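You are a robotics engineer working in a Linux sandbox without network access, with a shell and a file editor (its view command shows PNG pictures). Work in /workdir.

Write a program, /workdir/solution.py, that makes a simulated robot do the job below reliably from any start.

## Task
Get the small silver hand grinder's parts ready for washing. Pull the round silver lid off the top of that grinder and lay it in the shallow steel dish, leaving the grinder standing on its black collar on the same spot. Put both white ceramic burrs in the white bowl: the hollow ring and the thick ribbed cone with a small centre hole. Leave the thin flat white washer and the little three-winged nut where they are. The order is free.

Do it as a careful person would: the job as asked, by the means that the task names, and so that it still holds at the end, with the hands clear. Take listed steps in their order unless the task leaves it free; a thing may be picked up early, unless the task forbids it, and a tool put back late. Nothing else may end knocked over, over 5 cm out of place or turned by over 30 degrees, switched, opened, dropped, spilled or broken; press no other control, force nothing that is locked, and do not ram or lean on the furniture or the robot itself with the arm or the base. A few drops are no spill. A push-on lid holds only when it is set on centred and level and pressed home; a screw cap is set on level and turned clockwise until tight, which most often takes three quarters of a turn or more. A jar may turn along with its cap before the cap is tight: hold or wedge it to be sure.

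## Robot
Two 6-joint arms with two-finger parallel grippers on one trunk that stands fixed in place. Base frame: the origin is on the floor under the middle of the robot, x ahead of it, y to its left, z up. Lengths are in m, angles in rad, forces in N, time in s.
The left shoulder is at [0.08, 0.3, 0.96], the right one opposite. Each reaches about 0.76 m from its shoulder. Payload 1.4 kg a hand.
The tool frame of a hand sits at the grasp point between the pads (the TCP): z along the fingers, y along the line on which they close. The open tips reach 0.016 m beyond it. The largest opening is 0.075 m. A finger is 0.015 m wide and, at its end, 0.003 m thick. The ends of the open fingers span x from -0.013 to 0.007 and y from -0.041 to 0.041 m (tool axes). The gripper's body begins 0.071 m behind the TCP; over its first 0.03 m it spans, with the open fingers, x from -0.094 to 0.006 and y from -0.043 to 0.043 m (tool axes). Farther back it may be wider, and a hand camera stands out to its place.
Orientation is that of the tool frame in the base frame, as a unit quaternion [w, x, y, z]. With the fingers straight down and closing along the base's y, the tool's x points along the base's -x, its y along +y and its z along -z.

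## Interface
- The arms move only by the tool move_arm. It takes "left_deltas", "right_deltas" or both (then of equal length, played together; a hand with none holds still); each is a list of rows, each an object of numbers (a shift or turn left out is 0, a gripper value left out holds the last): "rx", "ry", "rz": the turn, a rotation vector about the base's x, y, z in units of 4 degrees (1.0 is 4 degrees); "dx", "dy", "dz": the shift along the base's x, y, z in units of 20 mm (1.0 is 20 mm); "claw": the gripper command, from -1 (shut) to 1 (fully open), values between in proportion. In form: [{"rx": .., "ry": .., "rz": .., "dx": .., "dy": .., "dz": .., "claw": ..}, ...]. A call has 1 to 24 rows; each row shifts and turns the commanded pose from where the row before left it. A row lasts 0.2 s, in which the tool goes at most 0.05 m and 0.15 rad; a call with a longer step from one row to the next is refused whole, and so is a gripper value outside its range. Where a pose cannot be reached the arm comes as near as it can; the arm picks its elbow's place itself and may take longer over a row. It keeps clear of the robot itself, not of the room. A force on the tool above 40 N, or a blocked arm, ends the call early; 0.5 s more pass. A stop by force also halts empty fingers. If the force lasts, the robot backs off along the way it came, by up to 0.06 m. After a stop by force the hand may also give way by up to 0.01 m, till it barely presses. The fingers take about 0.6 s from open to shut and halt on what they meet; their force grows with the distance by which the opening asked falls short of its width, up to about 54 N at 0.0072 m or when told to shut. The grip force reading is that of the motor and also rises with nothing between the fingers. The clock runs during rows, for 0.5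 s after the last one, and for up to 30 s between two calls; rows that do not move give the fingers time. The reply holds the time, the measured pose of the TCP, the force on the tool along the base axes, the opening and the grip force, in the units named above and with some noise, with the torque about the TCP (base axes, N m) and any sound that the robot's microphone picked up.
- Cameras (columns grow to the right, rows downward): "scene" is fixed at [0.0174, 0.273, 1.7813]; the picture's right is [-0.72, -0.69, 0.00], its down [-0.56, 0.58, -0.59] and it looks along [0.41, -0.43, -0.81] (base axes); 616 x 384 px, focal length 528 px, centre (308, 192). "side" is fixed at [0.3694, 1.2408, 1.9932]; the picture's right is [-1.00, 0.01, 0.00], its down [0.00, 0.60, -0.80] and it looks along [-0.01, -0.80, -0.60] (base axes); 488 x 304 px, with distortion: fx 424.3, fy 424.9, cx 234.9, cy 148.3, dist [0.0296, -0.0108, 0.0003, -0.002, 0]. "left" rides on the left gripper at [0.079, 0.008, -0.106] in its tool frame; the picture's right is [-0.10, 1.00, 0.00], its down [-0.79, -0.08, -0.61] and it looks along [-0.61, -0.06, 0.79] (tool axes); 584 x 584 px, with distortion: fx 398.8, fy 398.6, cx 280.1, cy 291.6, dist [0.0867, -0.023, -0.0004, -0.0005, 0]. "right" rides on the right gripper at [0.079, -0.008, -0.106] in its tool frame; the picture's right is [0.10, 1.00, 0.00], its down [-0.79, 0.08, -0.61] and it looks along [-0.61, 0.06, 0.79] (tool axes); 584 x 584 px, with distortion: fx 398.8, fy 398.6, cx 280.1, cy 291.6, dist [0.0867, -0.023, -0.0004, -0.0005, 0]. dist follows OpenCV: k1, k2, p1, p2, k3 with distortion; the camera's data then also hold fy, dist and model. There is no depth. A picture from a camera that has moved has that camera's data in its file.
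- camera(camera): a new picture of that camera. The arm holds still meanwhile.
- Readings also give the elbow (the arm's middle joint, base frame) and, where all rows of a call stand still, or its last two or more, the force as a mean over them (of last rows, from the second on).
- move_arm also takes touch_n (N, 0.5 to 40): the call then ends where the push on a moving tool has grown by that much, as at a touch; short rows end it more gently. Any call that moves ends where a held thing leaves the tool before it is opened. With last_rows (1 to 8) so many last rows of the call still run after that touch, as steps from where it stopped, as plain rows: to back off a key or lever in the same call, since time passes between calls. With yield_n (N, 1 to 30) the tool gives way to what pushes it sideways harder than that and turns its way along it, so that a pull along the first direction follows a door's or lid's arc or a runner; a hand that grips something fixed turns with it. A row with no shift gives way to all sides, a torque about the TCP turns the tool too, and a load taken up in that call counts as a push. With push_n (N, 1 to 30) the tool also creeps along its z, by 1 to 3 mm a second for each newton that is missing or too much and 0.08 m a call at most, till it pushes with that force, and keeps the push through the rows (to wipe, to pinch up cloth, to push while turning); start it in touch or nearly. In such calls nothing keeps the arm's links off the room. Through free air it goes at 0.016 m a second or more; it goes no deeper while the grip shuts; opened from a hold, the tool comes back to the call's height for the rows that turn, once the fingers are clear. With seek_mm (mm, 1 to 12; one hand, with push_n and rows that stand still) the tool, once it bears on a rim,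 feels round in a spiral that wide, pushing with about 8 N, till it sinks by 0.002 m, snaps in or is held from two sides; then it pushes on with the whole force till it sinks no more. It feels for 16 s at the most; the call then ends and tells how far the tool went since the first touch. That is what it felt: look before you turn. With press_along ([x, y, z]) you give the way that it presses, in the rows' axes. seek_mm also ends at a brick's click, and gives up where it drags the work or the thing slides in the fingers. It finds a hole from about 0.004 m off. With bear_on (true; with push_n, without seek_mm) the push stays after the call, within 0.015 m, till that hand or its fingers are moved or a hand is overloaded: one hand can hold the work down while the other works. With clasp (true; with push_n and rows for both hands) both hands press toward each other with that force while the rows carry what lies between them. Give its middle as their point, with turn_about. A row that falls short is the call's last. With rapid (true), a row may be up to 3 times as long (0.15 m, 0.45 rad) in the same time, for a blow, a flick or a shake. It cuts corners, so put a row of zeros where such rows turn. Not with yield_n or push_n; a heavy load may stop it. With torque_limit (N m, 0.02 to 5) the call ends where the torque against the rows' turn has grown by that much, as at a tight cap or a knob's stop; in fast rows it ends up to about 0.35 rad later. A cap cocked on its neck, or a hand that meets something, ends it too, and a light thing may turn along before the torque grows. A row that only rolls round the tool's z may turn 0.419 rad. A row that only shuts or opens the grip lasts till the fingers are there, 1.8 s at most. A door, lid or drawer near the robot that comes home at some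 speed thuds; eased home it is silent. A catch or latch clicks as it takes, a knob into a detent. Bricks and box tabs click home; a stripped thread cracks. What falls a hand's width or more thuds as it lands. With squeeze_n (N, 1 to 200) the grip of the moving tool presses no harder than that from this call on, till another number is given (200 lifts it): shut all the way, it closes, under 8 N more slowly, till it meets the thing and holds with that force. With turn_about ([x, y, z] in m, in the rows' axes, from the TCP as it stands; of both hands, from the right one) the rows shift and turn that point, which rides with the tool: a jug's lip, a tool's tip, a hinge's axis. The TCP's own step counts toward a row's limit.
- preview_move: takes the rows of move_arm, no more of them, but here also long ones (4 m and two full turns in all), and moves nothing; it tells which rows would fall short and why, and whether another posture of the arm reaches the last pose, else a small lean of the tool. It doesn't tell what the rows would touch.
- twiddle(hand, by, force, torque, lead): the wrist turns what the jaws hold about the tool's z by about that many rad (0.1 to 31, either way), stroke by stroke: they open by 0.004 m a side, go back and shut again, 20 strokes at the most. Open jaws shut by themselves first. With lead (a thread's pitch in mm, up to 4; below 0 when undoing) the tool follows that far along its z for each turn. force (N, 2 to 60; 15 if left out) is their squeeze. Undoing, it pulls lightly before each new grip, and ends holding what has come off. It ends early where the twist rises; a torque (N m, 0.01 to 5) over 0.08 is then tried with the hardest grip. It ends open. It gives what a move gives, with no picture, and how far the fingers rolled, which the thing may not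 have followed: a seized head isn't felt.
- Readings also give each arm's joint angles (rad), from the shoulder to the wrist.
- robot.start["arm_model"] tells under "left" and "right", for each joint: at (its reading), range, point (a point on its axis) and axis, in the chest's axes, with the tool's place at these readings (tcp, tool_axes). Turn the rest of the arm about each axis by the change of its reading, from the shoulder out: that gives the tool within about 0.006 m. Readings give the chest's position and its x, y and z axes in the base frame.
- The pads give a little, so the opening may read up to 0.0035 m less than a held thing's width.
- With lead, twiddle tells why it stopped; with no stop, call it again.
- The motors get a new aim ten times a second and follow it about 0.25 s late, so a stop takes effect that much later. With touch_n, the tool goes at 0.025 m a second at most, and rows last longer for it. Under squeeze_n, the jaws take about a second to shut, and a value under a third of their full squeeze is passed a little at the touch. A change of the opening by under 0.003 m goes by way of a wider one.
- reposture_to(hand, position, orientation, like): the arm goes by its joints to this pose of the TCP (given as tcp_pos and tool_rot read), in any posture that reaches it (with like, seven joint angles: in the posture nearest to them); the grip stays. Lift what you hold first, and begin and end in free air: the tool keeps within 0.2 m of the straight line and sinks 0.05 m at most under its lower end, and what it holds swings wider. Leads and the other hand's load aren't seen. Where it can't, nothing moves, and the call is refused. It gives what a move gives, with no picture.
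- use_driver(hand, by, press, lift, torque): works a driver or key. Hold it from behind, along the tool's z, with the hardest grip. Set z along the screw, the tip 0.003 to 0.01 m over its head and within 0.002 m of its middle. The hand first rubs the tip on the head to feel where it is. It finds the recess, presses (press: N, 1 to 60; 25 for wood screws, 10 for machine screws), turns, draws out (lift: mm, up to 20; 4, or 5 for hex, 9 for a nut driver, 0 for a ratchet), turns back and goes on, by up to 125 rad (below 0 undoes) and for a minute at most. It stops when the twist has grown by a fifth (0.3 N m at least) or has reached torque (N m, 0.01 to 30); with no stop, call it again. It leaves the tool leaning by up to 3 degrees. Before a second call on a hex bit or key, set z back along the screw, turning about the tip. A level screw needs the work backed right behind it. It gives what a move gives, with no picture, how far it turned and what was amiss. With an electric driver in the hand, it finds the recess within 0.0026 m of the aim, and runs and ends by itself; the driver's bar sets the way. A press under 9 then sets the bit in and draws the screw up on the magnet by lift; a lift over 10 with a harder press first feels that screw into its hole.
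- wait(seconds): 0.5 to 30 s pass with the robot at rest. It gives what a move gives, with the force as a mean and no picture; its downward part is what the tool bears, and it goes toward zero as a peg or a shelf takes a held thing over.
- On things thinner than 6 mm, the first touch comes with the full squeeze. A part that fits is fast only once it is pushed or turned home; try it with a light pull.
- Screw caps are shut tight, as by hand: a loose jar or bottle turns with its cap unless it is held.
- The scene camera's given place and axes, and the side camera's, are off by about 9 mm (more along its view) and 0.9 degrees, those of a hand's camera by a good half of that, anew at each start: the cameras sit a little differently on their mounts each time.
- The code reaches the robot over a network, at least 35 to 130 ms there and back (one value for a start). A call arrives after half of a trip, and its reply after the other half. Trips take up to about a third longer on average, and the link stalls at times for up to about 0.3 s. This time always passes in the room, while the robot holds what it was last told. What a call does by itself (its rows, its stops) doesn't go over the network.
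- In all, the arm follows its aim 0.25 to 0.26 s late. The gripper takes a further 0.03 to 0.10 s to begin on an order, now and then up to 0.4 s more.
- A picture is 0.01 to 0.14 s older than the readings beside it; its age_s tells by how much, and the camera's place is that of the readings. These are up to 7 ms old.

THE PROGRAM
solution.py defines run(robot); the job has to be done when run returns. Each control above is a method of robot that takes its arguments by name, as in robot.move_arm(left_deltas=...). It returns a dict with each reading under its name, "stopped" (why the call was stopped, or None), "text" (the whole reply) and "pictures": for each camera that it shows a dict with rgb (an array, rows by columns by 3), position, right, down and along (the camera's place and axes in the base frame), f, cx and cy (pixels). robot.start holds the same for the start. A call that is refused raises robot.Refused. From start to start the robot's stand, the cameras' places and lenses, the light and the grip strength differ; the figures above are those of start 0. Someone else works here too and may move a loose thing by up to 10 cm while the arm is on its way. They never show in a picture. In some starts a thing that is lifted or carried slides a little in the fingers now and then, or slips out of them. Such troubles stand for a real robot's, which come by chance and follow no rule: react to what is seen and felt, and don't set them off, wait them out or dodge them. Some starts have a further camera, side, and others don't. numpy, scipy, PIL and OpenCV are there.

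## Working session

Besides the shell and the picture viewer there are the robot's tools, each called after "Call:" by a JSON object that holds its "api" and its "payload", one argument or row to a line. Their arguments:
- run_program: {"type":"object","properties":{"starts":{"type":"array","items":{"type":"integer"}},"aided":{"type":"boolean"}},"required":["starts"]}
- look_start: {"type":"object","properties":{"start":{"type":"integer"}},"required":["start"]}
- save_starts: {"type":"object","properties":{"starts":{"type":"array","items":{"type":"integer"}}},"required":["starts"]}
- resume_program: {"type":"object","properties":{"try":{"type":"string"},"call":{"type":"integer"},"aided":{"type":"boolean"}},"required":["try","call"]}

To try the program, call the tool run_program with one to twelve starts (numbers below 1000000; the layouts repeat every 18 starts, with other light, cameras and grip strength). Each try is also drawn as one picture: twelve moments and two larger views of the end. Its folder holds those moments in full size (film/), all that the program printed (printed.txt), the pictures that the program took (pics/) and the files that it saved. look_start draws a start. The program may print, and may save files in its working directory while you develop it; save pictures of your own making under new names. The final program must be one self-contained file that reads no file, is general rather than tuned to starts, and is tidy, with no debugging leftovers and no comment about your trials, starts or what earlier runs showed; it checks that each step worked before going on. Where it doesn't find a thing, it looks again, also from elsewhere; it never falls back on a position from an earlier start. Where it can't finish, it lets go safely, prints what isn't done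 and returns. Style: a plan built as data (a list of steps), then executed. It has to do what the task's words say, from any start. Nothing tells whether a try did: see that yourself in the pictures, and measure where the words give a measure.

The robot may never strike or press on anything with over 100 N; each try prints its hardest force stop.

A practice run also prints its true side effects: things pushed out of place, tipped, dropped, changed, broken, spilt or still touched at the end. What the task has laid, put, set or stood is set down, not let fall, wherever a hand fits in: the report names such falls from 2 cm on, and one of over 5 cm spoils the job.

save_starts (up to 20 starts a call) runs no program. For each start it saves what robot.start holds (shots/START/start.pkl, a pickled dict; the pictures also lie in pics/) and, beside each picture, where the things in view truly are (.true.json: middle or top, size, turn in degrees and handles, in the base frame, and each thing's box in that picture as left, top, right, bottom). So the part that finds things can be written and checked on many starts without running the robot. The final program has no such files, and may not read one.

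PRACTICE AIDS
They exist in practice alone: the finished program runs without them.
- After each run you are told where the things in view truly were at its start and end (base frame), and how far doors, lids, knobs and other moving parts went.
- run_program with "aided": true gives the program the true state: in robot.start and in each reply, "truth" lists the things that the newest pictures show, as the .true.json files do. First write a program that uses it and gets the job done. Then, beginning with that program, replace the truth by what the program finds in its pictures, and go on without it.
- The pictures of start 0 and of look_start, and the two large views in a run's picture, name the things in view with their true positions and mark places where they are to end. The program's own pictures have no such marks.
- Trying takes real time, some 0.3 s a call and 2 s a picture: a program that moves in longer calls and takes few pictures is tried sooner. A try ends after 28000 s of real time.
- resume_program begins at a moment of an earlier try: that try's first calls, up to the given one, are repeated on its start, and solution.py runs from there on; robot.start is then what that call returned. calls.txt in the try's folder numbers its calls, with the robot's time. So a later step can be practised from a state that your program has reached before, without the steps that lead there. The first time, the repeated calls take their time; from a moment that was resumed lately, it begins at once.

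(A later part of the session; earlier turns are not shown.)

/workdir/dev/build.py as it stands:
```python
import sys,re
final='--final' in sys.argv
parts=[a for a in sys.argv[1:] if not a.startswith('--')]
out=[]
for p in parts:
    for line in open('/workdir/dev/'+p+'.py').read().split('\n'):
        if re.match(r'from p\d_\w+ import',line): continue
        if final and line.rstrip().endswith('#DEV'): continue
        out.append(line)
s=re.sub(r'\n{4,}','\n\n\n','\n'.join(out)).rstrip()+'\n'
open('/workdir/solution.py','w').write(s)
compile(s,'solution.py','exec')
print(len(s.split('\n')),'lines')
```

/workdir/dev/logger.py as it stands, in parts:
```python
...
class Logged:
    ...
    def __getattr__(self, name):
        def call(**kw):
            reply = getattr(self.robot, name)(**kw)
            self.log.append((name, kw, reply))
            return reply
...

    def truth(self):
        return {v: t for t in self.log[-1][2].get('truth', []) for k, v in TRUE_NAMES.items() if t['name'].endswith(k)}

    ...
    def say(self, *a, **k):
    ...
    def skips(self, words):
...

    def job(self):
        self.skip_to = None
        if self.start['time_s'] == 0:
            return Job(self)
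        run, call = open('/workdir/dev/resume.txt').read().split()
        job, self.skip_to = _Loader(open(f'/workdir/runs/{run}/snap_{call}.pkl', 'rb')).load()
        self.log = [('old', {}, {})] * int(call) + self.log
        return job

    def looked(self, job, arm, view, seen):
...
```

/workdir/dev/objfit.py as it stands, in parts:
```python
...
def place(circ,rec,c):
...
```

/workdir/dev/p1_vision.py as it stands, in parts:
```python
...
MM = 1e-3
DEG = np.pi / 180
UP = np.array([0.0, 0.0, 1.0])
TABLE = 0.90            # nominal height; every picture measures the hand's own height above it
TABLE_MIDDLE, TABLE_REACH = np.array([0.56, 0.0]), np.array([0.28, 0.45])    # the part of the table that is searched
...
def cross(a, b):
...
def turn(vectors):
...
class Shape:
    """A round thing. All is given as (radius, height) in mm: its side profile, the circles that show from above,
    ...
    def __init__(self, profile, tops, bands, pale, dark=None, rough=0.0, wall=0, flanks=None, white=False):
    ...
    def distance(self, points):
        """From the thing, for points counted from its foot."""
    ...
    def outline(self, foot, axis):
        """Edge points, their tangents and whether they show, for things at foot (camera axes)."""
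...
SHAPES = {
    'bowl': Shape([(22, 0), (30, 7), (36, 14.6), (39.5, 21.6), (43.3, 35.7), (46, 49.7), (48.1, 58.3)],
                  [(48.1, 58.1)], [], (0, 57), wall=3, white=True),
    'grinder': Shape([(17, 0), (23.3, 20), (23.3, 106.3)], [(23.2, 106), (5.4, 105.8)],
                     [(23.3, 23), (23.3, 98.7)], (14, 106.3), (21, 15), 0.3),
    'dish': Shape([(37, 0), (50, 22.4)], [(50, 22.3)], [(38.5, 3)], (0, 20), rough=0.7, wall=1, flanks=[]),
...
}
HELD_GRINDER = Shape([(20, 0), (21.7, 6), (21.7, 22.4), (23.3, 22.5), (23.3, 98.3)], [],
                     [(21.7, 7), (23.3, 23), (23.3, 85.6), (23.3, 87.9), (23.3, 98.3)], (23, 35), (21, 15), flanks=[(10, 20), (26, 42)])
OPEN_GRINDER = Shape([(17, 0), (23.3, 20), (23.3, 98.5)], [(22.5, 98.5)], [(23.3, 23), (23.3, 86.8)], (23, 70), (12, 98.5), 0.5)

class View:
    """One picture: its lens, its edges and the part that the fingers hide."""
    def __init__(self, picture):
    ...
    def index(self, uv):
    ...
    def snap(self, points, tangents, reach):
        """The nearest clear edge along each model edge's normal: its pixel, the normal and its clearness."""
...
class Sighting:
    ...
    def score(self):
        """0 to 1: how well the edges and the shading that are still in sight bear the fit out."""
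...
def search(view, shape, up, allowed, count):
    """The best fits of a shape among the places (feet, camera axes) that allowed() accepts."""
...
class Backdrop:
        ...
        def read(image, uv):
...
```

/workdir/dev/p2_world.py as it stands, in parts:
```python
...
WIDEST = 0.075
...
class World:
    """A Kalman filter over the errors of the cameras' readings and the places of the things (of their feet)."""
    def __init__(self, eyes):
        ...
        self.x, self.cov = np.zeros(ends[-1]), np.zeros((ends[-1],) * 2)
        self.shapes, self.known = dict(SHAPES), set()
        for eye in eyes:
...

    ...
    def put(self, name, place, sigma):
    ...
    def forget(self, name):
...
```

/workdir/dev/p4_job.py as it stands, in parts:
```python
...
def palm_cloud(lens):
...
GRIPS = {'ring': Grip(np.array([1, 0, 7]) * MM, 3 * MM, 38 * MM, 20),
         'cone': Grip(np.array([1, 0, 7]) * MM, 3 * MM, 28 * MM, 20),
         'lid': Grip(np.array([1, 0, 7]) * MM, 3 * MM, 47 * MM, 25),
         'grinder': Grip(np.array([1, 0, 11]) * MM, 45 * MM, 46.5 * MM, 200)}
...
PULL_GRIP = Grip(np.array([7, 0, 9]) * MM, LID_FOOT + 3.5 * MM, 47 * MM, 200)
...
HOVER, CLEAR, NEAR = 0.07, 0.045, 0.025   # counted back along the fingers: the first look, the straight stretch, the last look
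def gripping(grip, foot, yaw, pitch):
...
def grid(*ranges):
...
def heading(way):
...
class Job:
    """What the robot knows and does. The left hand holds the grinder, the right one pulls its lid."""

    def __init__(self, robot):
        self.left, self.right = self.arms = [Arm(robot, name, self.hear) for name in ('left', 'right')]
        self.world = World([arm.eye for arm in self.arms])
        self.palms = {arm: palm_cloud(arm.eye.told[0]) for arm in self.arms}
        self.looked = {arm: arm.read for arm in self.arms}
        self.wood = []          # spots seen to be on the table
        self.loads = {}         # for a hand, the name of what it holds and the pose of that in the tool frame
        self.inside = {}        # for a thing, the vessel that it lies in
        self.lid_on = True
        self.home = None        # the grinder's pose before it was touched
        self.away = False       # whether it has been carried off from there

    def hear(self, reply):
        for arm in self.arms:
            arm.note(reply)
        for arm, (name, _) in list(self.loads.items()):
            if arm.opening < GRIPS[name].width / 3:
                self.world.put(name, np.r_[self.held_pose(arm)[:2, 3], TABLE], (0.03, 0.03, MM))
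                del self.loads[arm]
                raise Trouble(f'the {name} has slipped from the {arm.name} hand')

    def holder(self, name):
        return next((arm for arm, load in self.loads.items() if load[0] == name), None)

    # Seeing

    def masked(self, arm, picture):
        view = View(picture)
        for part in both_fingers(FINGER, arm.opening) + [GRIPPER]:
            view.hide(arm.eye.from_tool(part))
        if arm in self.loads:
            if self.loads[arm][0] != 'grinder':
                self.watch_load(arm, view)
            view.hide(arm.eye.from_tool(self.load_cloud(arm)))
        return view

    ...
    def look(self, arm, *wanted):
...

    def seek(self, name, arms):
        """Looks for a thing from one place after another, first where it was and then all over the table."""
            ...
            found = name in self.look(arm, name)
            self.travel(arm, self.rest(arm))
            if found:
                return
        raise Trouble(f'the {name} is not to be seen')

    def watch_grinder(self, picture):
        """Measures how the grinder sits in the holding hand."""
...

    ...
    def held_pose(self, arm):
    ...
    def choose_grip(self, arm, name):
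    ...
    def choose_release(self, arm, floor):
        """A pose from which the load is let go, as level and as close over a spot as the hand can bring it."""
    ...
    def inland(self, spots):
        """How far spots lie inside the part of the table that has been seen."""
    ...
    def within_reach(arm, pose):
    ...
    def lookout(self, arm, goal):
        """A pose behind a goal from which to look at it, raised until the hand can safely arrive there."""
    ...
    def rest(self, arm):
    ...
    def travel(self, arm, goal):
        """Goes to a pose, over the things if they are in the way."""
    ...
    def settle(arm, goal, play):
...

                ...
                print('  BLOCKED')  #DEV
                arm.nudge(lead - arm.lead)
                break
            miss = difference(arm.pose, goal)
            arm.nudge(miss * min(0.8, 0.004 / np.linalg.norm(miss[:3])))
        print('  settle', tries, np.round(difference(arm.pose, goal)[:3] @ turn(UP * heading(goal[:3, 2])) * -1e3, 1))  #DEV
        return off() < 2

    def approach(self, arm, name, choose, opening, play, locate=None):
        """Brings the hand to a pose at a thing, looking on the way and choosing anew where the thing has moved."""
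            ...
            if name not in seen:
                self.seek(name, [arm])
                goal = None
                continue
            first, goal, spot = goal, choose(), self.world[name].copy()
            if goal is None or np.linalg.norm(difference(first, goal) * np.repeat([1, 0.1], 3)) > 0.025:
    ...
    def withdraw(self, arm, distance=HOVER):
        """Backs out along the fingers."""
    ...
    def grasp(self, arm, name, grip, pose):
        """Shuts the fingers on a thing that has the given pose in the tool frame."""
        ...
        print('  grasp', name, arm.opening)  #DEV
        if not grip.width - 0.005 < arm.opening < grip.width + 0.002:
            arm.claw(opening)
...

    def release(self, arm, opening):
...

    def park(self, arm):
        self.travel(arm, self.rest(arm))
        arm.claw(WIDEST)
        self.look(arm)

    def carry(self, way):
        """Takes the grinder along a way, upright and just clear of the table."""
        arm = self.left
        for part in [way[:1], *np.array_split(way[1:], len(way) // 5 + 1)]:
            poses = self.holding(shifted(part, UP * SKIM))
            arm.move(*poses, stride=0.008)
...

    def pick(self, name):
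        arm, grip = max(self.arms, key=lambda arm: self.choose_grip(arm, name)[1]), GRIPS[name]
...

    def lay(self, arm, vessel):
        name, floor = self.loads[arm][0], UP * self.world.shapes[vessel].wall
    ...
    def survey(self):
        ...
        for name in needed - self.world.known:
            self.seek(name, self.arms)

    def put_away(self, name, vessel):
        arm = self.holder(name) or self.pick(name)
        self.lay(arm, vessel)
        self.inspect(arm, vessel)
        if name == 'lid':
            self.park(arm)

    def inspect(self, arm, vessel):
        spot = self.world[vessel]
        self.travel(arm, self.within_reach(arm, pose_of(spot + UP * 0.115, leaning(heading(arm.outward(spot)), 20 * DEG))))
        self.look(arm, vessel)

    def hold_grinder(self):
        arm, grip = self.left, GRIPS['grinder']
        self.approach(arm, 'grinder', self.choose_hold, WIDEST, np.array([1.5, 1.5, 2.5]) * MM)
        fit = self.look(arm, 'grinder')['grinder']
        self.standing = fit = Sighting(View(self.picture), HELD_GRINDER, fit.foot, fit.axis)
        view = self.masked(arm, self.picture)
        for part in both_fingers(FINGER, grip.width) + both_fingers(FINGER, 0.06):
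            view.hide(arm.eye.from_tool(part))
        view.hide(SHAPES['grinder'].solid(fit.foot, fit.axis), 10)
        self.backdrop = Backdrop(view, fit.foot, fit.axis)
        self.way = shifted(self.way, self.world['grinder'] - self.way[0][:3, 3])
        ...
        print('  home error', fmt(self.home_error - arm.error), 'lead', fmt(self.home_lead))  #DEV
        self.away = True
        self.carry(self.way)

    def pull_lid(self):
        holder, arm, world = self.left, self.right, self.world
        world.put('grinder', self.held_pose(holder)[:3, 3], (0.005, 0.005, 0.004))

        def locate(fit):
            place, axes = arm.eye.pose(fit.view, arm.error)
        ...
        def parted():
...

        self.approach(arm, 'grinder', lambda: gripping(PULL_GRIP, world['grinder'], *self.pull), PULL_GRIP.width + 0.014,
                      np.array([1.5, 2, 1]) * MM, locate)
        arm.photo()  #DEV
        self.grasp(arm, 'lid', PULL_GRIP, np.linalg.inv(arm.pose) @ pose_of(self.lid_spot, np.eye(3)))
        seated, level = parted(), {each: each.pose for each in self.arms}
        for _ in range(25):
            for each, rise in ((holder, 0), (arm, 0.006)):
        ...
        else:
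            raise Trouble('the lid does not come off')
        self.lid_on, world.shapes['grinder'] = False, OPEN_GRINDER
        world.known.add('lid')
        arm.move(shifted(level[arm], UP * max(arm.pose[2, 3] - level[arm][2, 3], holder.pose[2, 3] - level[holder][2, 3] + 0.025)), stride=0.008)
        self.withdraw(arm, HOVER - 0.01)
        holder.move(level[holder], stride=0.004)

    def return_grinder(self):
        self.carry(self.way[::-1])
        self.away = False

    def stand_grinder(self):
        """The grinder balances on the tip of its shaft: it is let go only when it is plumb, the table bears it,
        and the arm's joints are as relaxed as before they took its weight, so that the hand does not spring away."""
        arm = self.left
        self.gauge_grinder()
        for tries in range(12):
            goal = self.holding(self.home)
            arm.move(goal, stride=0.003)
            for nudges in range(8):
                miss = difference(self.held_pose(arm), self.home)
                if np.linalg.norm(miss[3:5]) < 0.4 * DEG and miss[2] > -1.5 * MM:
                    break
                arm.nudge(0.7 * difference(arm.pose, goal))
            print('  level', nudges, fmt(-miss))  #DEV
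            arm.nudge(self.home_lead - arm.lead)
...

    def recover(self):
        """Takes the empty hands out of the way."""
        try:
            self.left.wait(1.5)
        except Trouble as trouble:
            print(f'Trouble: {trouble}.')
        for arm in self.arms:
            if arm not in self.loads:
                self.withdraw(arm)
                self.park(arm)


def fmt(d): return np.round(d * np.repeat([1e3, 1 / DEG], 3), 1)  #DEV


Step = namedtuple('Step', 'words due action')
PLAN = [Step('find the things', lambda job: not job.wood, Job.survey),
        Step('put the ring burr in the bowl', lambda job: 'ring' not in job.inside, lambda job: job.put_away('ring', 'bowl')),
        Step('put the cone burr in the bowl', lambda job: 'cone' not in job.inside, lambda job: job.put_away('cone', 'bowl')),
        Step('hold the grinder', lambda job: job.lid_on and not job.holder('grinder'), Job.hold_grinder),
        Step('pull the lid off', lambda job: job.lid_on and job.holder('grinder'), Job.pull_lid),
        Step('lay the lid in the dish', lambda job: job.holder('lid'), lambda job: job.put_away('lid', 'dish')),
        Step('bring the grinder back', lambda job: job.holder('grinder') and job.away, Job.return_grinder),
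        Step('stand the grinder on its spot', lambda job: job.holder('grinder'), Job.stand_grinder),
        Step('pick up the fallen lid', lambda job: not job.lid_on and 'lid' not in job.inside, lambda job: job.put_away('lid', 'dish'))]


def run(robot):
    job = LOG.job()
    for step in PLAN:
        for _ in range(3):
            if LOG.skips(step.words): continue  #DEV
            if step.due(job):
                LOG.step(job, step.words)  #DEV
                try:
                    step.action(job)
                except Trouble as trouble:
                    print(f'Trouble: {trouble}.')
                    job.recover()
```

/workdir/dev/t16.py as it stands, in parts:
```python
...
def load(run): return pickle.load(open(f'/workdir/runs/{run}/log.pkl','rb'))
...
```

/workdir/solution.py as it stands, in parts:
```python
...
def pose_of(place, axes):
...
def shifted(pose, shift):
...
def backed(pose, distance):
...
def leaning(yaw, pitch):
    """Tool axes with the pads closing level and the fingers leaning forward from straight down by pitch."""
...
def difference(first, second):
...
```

View /workdir/dev/z.png

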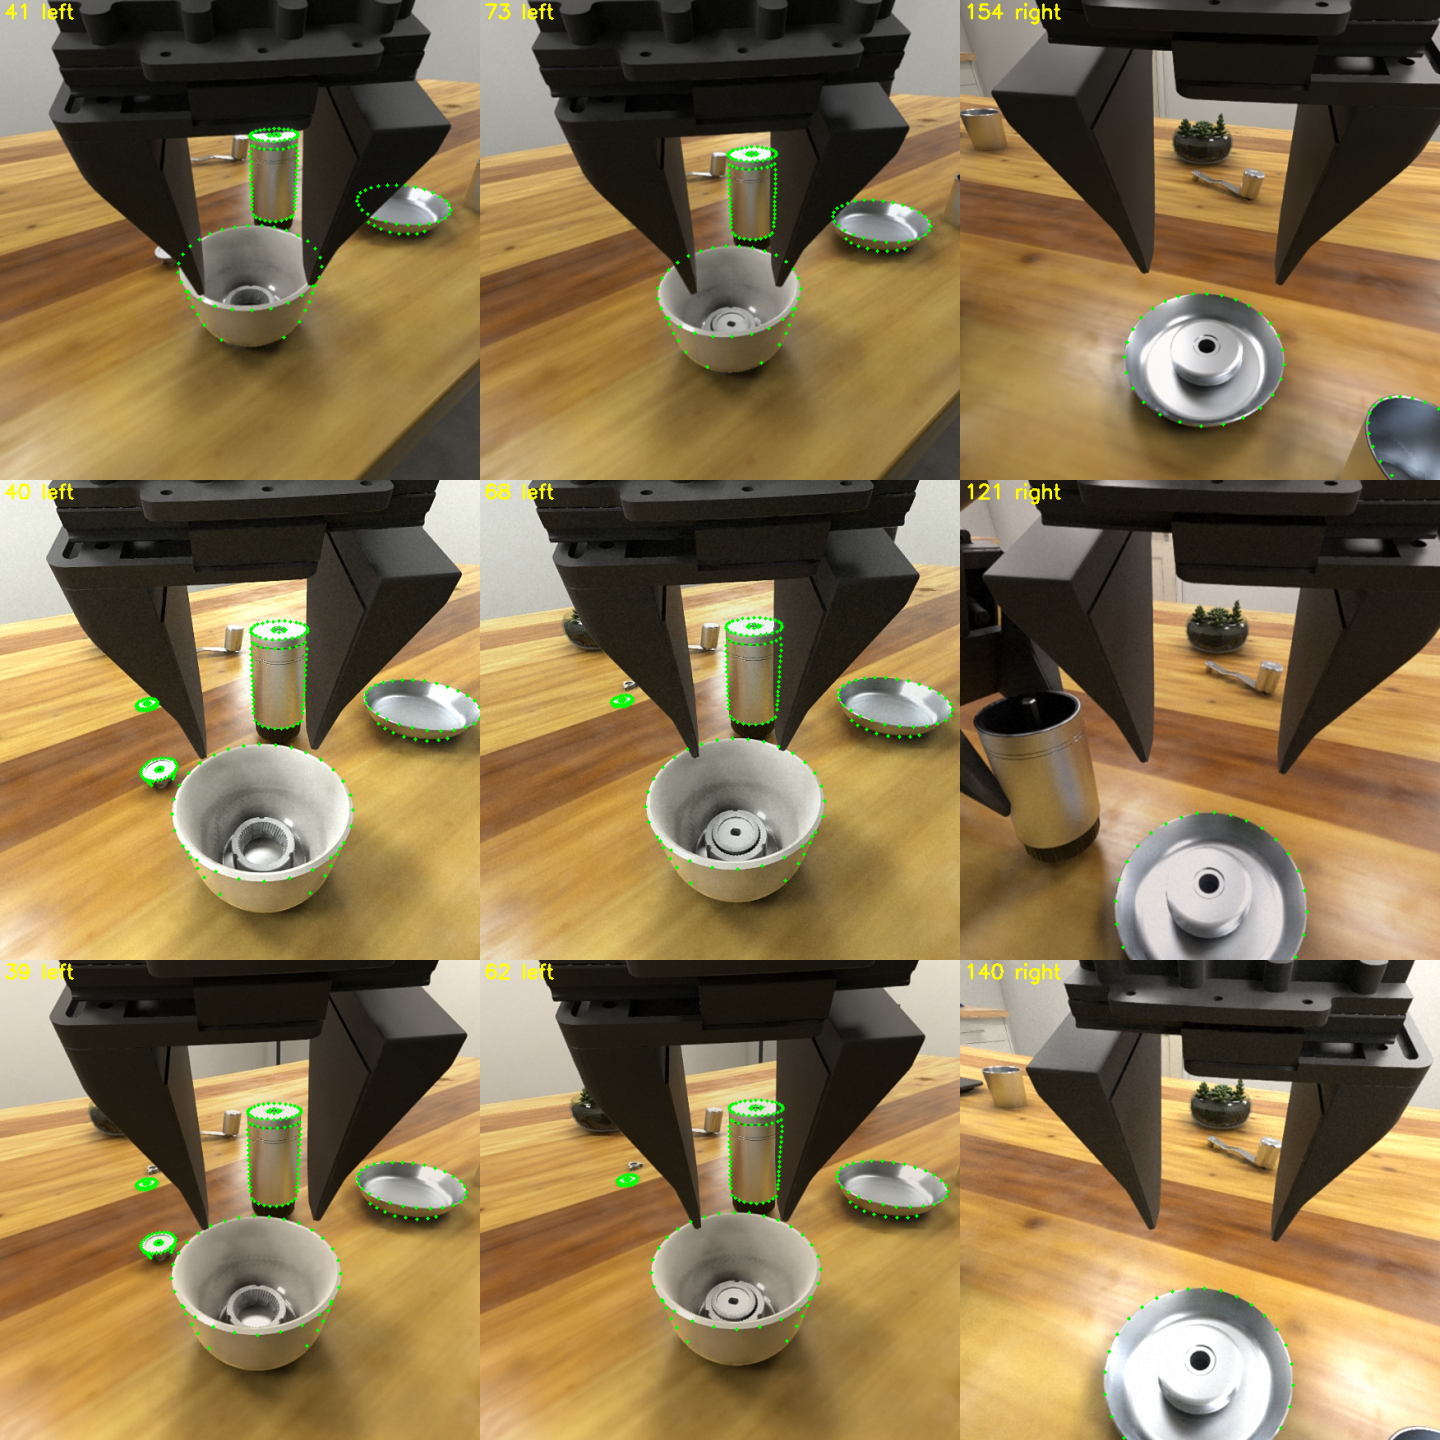

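```bash
cd /workdir/dev; cp p4_job.py old23_p4.py; python3 - <<'E'
s=open('p1_vision.py').read()
s=s.replace("""OPEN_GRINDER = ""","""LID_EDGE = Shape([(23.5, 0), (23.5, 106.3)], [], [(23.5, 106.3)], (0, 0), flanks=[])
OPEN_GRINDER = """)
s=s.replace("""HELD_GRINDER = ""","""FACES = {'ring': Shape([(19, 0), (19, 14.5)], [(19, 14.4), (14.6, 14.6)], [], (16.8, 14.5), flanks=[]),
         'cone': Shape([(14, 0), (14, 16)], [(14.1, 15.5), (3, 14.9)], [], (8, 15.5), (0, 14), flanks=[]),
         'lid': Shape([(23.5, 0), (23.5, 13.4)], [(23.2, 13), (5.4, 12.8)], [], (14, 13.4), (0, 12), flanks=[])}
HELD_GRINDER = """,1)
open('p1_vision.py','w').write(s)

s=open('p4_job.py').read()
a=s.index("    def __init__(self, robot):");b=s.index("    # Seeing")
s=s[:a]+'''    def __init__(self, robot):
        self.left, self.right = self.arms = [Arm(robot, name, self.hear) for name in ('left', 'right')]
        self.world = World([arm.eye for arm in self.arms])
        self.palms = {arm: palm_cloud(arm.eye.told[0]) for arm in self.arms}
        self.looked = {arm: arm.read for arm in self.arms}
        self.wood = []          # spots seen to be on the table
        self.loads = {}         # for a hand, the name of what it holds and the pose of that in the tool frame
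        self.inside = {}        # for a thing, the vessel that it lies in
        self.lost = set()       # things that got away and have not been seen since
        self.unsure = set()     # things that are not where the pictures could confirm them
        self.lid_on = True
        self.home = None        # the grinder's pose before it was touched
        self.away = False       # whether it has been carried off from there

    def hear(self, reply):
        for arm in self.arms:
            arm.note(reply)
        for arm, (name, _) in list(self.loads.items()):
            if arm.opening < 0.008:
                self.lose(name, self.held_pose(arm)[:3, 3])
                del self.loads[arm]
                raise Trouble(f'the {name} has slipped from the {arm.name} hand')

    def lose(self, name, place):
        self.world.put(name, np.r_[place[:2], TABLE], (0.03, 0.03, MM))
        self.world.known.discard(name)
        self.lost.add(name)

    def holder(self, name):
        return next((arm for arm, load in self.loads.items() if load[0] == name), None)

    def free_arms(self, spot):
        return sorted(set(self.arms) - set(self.loads), key=lambda arm: np.linalg.norm(spot - arm.links.points[0]))

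'''+s[b:]

a=s.index("    def seek(");b=s.index("    def watch_grinder(")
s=s[:a]+'''    def seek(self, name):
        """Looks for a thing from one place after another, first where it was and then all over the table."""
        spots = [self.world[name]] * 3 if name in self.world.known | self.lost else []
        spots += [np.r_[TABLE_MIDDLE + [x, y], TABLE] for x, y in ((0, 0.1), (0, -0.1), (-0.1, 0.25), (-0.1, -0.25))]
        for count, spot in enumerate(spots):
            if count == len(spots) - 4:
                self.world.forget(name)
            arm = self.free_arms(spot)[-(count == 1)]
            yaw = heading(arm.outward(spot)) + (-1) ** (count // 2) * 20 * DEG
            try:
                self.travel(arm, self.within_reach(arm, pose_of(spot + turn(UP * yaw) @ [-0.07, 0, 0.15], leaning(yaw, 20 * DEG))))
            except NoWay:
                continue
            arm.claw(WIDEST)
            found = name in self.look(arm, name)
            self.travel(arm, self.rest(arm))
            if found:
                self.lost.discard(name)
                return True
        return False

    def contains(self, arm, vessel, name):
        """Looks down into a vessel, and tells whether a thing is to be seen in it."""
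        def within(feet):
            return (np.abs((feet - fit.foot) @ fit.axis - 0.008) < 0.015) & (np.linalg.norm(cross(feet - fit.foot, fit.axis), axis=1) < 0.028)

        spot = self.world[vessel]
        poses = pose_of(spot + UP * 0.11, leaning(np.full(5, heading(arm.outward(spot))), np.arange(20, 41, 5) * DEG))
        self.travel(arm, self.within_reach(arm, poses[np.minimum(arm.slack(poses), 0.008).argmax()]))
        fit = self.look(arm, vessel).get(vessel)
        fits = search(self.masked(arm, self.picture), FACES[name], fit.axis, within, 4) if fit else []
        print('   contains', name, [round(float(f.score()), 2) for f in fits])  #DEV
        return any(fit.score() > 0.5 for fit in fits)

    def lid_shows(self):
        """Whether the hand that holds the grinder sees the lid on top of it."""
        picture = self.left.photo()
        self.watch_grinder(picture)
        axis, foot = (np.linalg.inv(pose_of(*self.left.eye.mount)) @ self.loads[self.left][1])[:3, 2:].T
        clear = View(picture).snap(*LID_EDGE.outline(foot, axis)[:2], 8)[2]
        print('   lid edge', np.round(clear, 1))  #DEV
        return clear.mean() > 0.5

'''+s[b:]
s=s.replace("""                self.seek(name, [arm])
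                goal = None
                continue
""","""                self.travel(arm, self.rest(arm))
                if not self.seek(name):
                    raise Trouble(f'the {name} is not to be seen')
                goal = None
                continue
""")
s=s.replace("""            self.seek(name, self.arms)
""","""            self.seek(name)
""")
s=s.replace("""            arm = self.free_arms(spot)[-(count == 1)]
""","""            arm = (self.free_arms(spot) or [self.right])[-(count == 1)]
""").replace("""            arm.claw(WIDEST)
            found =""","""            if arm not in self.loads:
                arm.claw(WIDEST)
            found =""")
s=s.replace("""        if not grip.width - 0.005 < arm.opening < grip.width + 0.002:""","""        if not (0.01 if name in self.world.fallen else grip.width - 0.005) < arm.opening < grip.width + 0.002:""")

a=s.index("    def pick(");b=s.index("    def lay(")
s=s[:a]+'''    def pick(self, name, vessel):
        """Takes up a thing with the hand that gets at it best and also reaches its vessel."""
        def merit(arm):
            spot = self.world[vessel] + UP * 0.02
            reach = arm.slack(pose_of(spot, leaning(np.full(5, heading(arm.outward(spot))), np.arange(10, 51, 10) * DEG))).max()
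            return self.choose_grip(arm, name)[1] - (reach < 0)

        arm, grip = max(self.free_arms(self.world[name]), key=merit), GRIPS[name]
        self.stow(self.arms[arm is self.left])
        self.approach(arm, name, lambda: self.choose_grip(arm, name)[0], grip.width + 0.02, np.array([2, 3, 1.5]) * MM)
        arm.photo()  #DEV
        self.grasp(arm, name, grip, np.linalg.inv(arm.pose) @ pose_of(self.world[name], np.eye(3)))
        arm.move(shifted(arm.pose, UP * 0.012), stride=0.008)
        self.withdraw(arm, HOVER - 0.01)
        return arm

    def set_down(self, arm):
        """Puts a load that cannot go where it belongs on the nearest free spot of the table."""
        spots = self.held_pose(arm)[:3, 3] * [1, 1, 0] + np.stack(grid(*[np.arange(-0.2, 0.21, 0.04)] * 2, TABLE), 1)
        free = np.min([self.world.shapes[name].distance(spots - self.world[name]) for name in self.world.known - {self.loads[arm][0]}], 0)
        for spot in sorted(spots[(free > 0.05) & (self.inland(spots) > 0.04)], key=lambda spot: np.linalg.norm(spot - arm.pose[:3, 3])):
            goal = self.choose_release(arm, spot)[0]
            if goal is not None:
                self.travel(arm, self.lookout(arm, goal))
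                self.look(arm)
                arm.move(backed(goal, CLEAR), goal, stride=0.006)
                self.release(arm, arm.opening + 0.008)
                return self.withdraw(arm)

'''+s[b:]

a=s.index("    def park(");b=s.index("    def carry(")
s=s[:a]+'''    def stow(self, arm):
        """Takes an empty hand out of the way, unless it is so already."""
        if arm not in self.loads and np.linalg.norm(difference(arm.pose, self.rest(arm))[:3]) > 0.04:
            if self.room(arm, arm.pose[None], arm.opening)[0] < 0.02 or arm.pose[2, 3] < TABLE + 0.05:
                self.withdraw(arm)
            self.travel(arm, self.rest(arm))
            arm.claw(WIDEST)
            self.look(arm)

'''+s[b:]

a=s.index("    def put_away(");b=s.index("    def hold_grinder(")
s=s[:a]+'''    def put_away(self, name, vessel):
        if name in self.lost:
            over = np.linalg.norm(self.world[name] - self.world[vessel]) < 0.09
            arm = self.free_arms(self.world[vessel])[0]
            landed = over and self.contains(arm, vessel, name)
            self.stow(arm)
            self.world.fallen.add(name)
            if landed or not self.seek(name) and over:
                self.inside[name] = vessel
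                self.lost.discard(name)
                self.unsure |= set() if landed else {name}
                return
        for each in (name, vessel):
            if each not in self.world.known and not self.seek(each):
                raise Trouble(f'the {each} is not to be seen')
        arm = self.holder(name) or self.pick(name, vessel)
        self.lay(arm, vessel)
        if not self.contains(arm, vessel, name):
            self.lose(name, self.world[self.inside.pop(name)])
            raise Trouble(f'the {name} is not to be seen in the {vessel}')

'''+s[b:]
s=s.replace("""        arm, grip = self.left, GRIPS['grinder']
        self.approach(arm, 'grinder', self.choose_hold, WIDEST, np.array([1.5, 1.5, 2.5]) * MM)
        fit = self.look(arm, 'grinder')['grinder']
""","""        arm, grip = self.left, GRIPS['grinder']
        self.stow(self.right)
        if 'grinder' not in self.world.known and not self.seek('grinder'):
            raise Trouble('the grinder is not to be seen')
        self.approach(arm, 'grinder', self.choose_hold, WIDEST, np.array([1.5, 1.5, 2.5]) * MM)
        fit = self.look(arm, 'grinder').get('grinder')
        if not fit or np.linalg.norm(self.world['grinder'] - self.way[0][:3, 3]) > 0.012:
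            raise Trouble('the grinder is not between the fingers')
""")
s=s.replace("""        world.put('grinder', self.held_pose(holder)[:3, 3], (0.005, 0.005, 0.004))

""","""
""")
s=s.replace("""        self.approach(arm, 'grinder', lambda: gripping(PULL_GRIP, world['grinder'], *self.pull), PULL_GRIP.width + 0.014,
                      np.array([1.5, 2, 1]) * MM, locate)
""","""        def choose():
            pose = gripping(PULL_GRIP, world['grinder'], *self.pull)
            room = self.room(arm, pose[None], opening, ['grinder'])[0]
            print('   pull room', round(room * 1e3, 1))  #DEV
            return pose if room > 0 else None

        self.carry(self.way[self.progress():])
        if not self.lid_shows():
            return self.uncover()
        opening = PULL_GRIP.width + 0.014
        world.put('grinder', self.held_pose(holder)[:3, 3], (0.005, 0.005, 0.004))
        self.lost.discard('lid')
        self.approach(arm, 'grinder', choose, opening, np.array([1.5, 2, 1]) * MM, locate)
""")
s=s.replace("""        else:
            raise Trouble('the lid does not come off')
        self.lid_on, world.shapes['grinder'] = False, OPEN_GRINDER
        world.known.add('lid')
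""","""        else:
            arm.nudge(lead - arm.lead)
            del self.loads[arm]
            arm.claw(opening)
            raise Trouble('the lid does not come off')
""").replace("seated, level = parted(), {","seated, lead, level = parted(), arm.lead, {").replace("for _ in range(25):","for _ in range(20):")
s=s.replace("""        holder.move(level[holder], stride=0.004)

    def return_grinder(self):
        self.carry(self.way[::-1])
""","""        holder.move(level[holder], stride=0.004)
        if self.lid_shows():
            raise Trouble('the lid is still on the grinder')
        self.uncover()

    def uncover(self):
        self.lid_on, self.world.shapes['grinder'] = False, OPEN_GRINDER
        if self.holder('lid'):
            self.world.known.add('lid')
        elif 'lid' not in self.lost:
            self.lose('lid', self.held_pose(self.left)[:3, 3])

    def progress(self):
        \"\"\"How far the grinder is along its way.\"\"\"
        return np.linalg.norm(difference(self.way, self.held_pose(self.left)) * np.repeat([1, 0.1], 3), axis=1).argmin()

    def return_grinder(self):
        self.stow(self.right)
        self.carry(self.way[self.progress()::-1])
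""")
s=s.replace("""        self.away = True
        self.carry(self.way)
""","""        self.away = True
""")
s=s.replace("""        for part in [way[:1], *np.array_split(way[1:], len(way) // 5 + 1)]:
""","""        for part in np.split(way, np.arange(1, len(way), 5)):
""")
s=s.replace("""        self.look(arm, 'grinder')
        self.park(arm)
""","""        self.unsure.add('grinder')
        if 'grinder' in self.look(arm, 'grinder') and np.linalg.norm(self.world['grinder'] - self.home[:3, 3]) < 0.02:
            self.unsure.remove('grinder')
""")
a=s.index("    def recover(")
s=s[:a]+'''    def recover(self):
        """Lets what was stopped come to rest, and takes the empty hands out of the way."""
        self.left.wait(1.5)
        for arm in self.arms:
            self.stow(arm)

    def give_up(self):
        for arm, (name, _) in list(self.loads.items()):
            if name != 'grinder':
                self.set_down(arm)
                self.stow(arm)

    def finish(self):
        if self.holder('grinder'):
            arm = self.left
            self.unsure.add('grinder')
            arm.move(shifted(arm.pose, UP * (self.home[2, 3] - self.held_pose(arm)[2, 3])), stride=0.003)
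            self.release(arm, WIDEST)
        for arm in self.arms:
            self.stow(arm)


def fmt(d): return np.round(d * np.repeat([1e3, 1 / DEG], 3), 1)  #DEV


Step = namedtuple('Step', 'words due action')
PLAN = [
    Step('find the things', lambda job: not job.wood, Job.survey),
    Step('put the ring burr in the bowl', lambda job: 'ring' not in job.inside, lambda job: job.put_away('ring', 'bowl')),
    Step('put the cone burr in the bowl', lambda job: 'cone' not in job.inside, lambda job: job.put_away('cone', 'bowl')),
    Step('hold the grinder', lambda job: job.lid_on and not job.holder('grinder'), Job.hold_grinder),
    Step('pull the lid off', lambda job: job.lid_on and job.holder('grinder'), Job.pull_lid),
    Step('lay the lid in the dish', lambda job: job.holder('lid') or not (job.lid_on or job.loads or 'lid' in job.inside),
         lambda job: job.put_away('lid', 'dish')),
    Step('bring the grinder back', lambda job: job.holder('grinder') and job.away, Job.return_grinder),
    Step('stand the grinder on its spot', lambda job: job.holder('grinder') and not job.away, Job.stand_grinder),
]
ROUNDS, ATTEMPTS = 3, 2


def run(robot):
    def attempt(action):
        try:
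            action(job)
            return True
        except (Trouble, robot.Refused) as trouble:
            print(f'Trouble: {trouble}.')
            return False

    job = Job(robot)
    job = LOG.job(job)  #DEV
    for step in PLAN * ROUNDS:
        if LOG.skips(step.words): continue  #DEV
        for _ in range(ATTEMPTS):
            if step.due(job): LOG.step(job, step.words)  #DEV
            if not step.due(job) or attempt(step.action):
                break
            any(attempt(Job.recover) for _ in range(3))
        else:
            attempt(Job.give_up)
    attempt(Job.finish)
    for step in PLAN:
        if step.due(job):
            print(f'Not done: {step.words}.')
    for name in sorted(job.unsure):
        print(f'Not confirmed: that the {name} is where it belongs.')
'''
open('p4_job.py','w').write(s)

s=open('p2_world.py').read()
s=s.replace("self.shapes, self.known = dict(SHAPES), set()","self.shapes, self.known, self.fallen = dict(SHAPES), set(), set()")
open('p2_world.py','w').write(s)

s=open('logger.py').read()
s=s.replace("""    def job(self):
        self.skip_to = None
        if self.start['time_s'] == 0:
            return Job(self)
""","""    def job(self, job):
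        self.skip_to, self.the_job = None, job
        self.drops = [l.split() for l in open('/workdir/dev/drop.txt').read().split('\\n') if l.strip()]
        if self.start['time_s'] == 0:
            return job
""").replace("""self.log = [('old', {}, {})] * int(call) + self.log
""","""self.log = [('old', {}, {})] * int(call) + self.log
        self.the_job = job
""")
s=s.replace("""            reply = getattr(self.robot, name)(**kw)
""","""            reply = (name == 'move_arm' and self.drop(kw)) or getattr(self.robot, name)(**kw)
""")
s=s.replace("""    def truth(self):""","""    def drop(self, kw):
        # drop.txt: lines of "thing, which long move with it, share of that move"
        for arm, (name, _) in getattr(self, 'the_job', self).__dict__.get('loads', {}).items():
            rows = kw.get(arm.name + '_deltas', [])
            for d in self.drops:
                if d[0] == name:
                    if sum(np.linalg.norm([r.get(k, 0) for k in ('dx', 'dy', 'dz')]) for r in rows) > 1.5:
                        d[1] = int(d[1]) - 1
                    if d[1] == 0:
                        self.drops.remove(d)
                        m = max(int(len(rows) * float(d[2])), 2)
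                        rows = [dict(r) for r in rows[:m]]
                        rows[m - 2]['claw'] = float(2 * (arm.opening + 0.008) / WIDEST - 1)
                        reply = self.robot.move_arm(**{arm.name + '_deltas': rows + [{'dz': 0.0}] * 3 + [{'claw': -1.0}] + [{'dz': 0.0}] * 4})
                        self.say('DROPPED', name, 'at', reply[arm.name + '_tcp_pos'])
                        return dict(reply, stopped='dropped')
                    break

    def truth(self):""")
open('logger.py','w').write(s)
E
printf "ring 2 0.6\nring 2 0.9\ncone 2 0.5\ncone 2 0.9\nlid 2 0.5\n" > drop.txt; python3 build.py p1_vision p2_world p3_arm p4_job logger; python3 -m pyflakes ../solution.py 2>&1 | head
```

```text
1543 lines
python3.13: No module named pyflakes
```

Call:
{"api": "run_program", "payload": {
  "starts": [16,0],
  "aided": true
}}

```text
start 16: the program ran to its end; ended at 1498 s after 876 calls; force stops 1, the hardest at 40 N; side effects: grinder tipped; grinder was pushed out of place; picture: runs/023_start16/film.png
truly, at the start (base frame, m): small coffee grinder middle [0.58, -0.07, 0.961], turned 90.0 degrees; small grinder cone burr middle [0.59, 0.05, 0.908], turned 90.0 degrees; white cupping bowl middle [0.48, 0.03, 0.929], turned 90.0 degrees; small grinder ring burr middle [0.55, 0.13, 0.907], turned 90.0 degrees; small grinder catch cup middle [0.465, -0.296, 0.926], turned 90.0 degrees; steel parts dish middle [0.51, -0.19, 0.912], turned 90.0 degrees; dark roast jar middle [0.45, -0.64, 0.947], turned 90.0 degrees; coffee press middle [0.49, 0.63, 0.986], turned 110.0 degrees; small grinder lid middle [0.58, -0.07, 1.0], turned 90.0 degrees; dark roast jar lid middle [0.45, -0.64, 0.996], turned 90.0 degrees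; plunger middle [0.499, 0.605, 1.023], turned 110.0 degrees
truly, at the end (base frame, m): small coffee grinder middle [0.617, 0.024, 0.924], turned 160.0 degrees; small grinder cone burr middle [0.481, 0.085, 0.908], turned 99.0 degrees; white cupping bowl middle [0.481, 0.022, 0.929], turned 92.0 degrees; small grinder ring burr middle [0.488, 0.018, 0.914], turned 150.0 degrees; small grinder catch cup middle [0.465, -0.296, 0.926], turned 90.0 degrees; steel parts dish middle [0.51, -0.19, 0.912], turned 90.0 degrees; small grinder lid middle [0.536, -0.1, 0.906], turned 62.0 degrees; small grinder burr spring middle [0.605, -0.009, 0.924], slid to 0.0025 (shut 0.0, open 0.002); small grinder shaft middle [0.612, 0.01, 0.924], turned to 3.4 degrees (shut 0.0, open 360.0); plunger middle [0.499, 0.605, 1.023], turned 110.0 degrees; coffee press middle [0.49, 0.63, 0.986], turned 110.0 degrees; dark roast jar lid middle [0.45, -0.64, 0.996], turned 90.0 degrees
truly, parts that move: small grinder crank knob turns from 0 (shut) to 360 (open) degrees: -0 at the start, -0 to -0 on the way, -0 at the end; small grinder shaft turns from 0 (shut) to 360 (open) degrees: -0 at the start, -1.3 to 4.1 on the way, 3.4 at the end; tall grinder crank knob turns from 0 (shut) to 360 (open) degrees: 0 at the start, 0 to 0 on the way, 0 at the end; small grinder burr spring slides from 0 (shut) to 2 (open) mm: 2.5 at the start, 2.5 to 2.5 on the way, 2.5 at the end

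start 0: the program ran to its end; ended at 684 s after 371 calls; force stops 0; side effects: none; picture: runs/023_start0/film.png
truly, at the start (base frame, m): small coffee grinder middle [0.53, -0.07, 0.961], turned 90.0 degrees; small grinder cone burr middle [0.54, 0.05, 0.908], turned 90.0 degrees; white cupping bowl middle [0.43, 0.03, 0.929], turned 90.0 degrees; small grinder ring burr middle [0.5, 0.13, 0.907], turned 90.0 degrees; dark roast jar lid middle [0.4, -0.64, 0.996], turned 90.0 degrees; dark roast jar middle [0.4, -0.64, 0.947], turned 90.0 degrees; small grinder catch cup middle [0.415, -0.296, 0.926], turned 90.0 degrees; plunger middle [0.449, 0.605, 1.023], turned 110.0 degrees; coffee press middle [0.44, 0.63, 0.986], turned 110.0 degrees; light roast jar lid middle [0.44, -0.75, 0.996], turned 90.0 degrees; steel parts dish middle [0.46, -0.19, 0.912], turned 90.0 degrees; light roast jar middle [0.44, -0.75, 0.947], turned 90.0 degrees; small grinder lid middle [0.53, -0.07, 1.0], turned 90.0 degrees
truly, at the end (base frame, m): small coffee grinder middle [0.533, -0.073, 0.961], turned 88.0 degrees; small grinder cone burr middle [0.441, 0.149, 0.911], turned 175.0 degrees; white cupping bowl middle [0.439, 0.016, 0.929], turned 92.0 degrees; small grinder ring burr middle [0.398, 0.082, 0.907], turned -107.0 degrees; small grinder catch cup middle [0.415, -0.296, 0.926], turned 90.0 degrees; small grinder lid middle [0.459, -0.175, 0.913], turned 54.0 degrees; steel parts dish middle [0.46, -0.19, 0.912], turned 90.0 degrees; small grinder click washer middle [0.675, 0.008, 0.902], turned 105.0 degrees; small grinder adjustment nut middle [0.705, -0.012, 0.903], turned 130.0 degrees; dark roast jar lid middle [0.4, -0.64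, 0.996], turned 90.0 degrees; small grinder crank knob middle [0.748, -0.169, 0.923], turned to -0.0 degrees (shut 0.0, open 360.0); dark roast jar middle [0.4, -0.64, 0.947], turned 90.0 degrees
truly, parts that move: small grinder crank knob turns from 0 (shut) to 360 (open) degrees: -0 at the start, -0 to -0 on the way, -0 at the end; small grinder shaft turns from 0 (shut) to 360 (open) degrees: -0 at the start, -0.2 to 2.6 on the way, 2.3 at the end; tall grinder crank knob turns from 0 (shut) to 360 (open) degrees: 0 at the start, 0 to 0 on the way, 0 at the end
```

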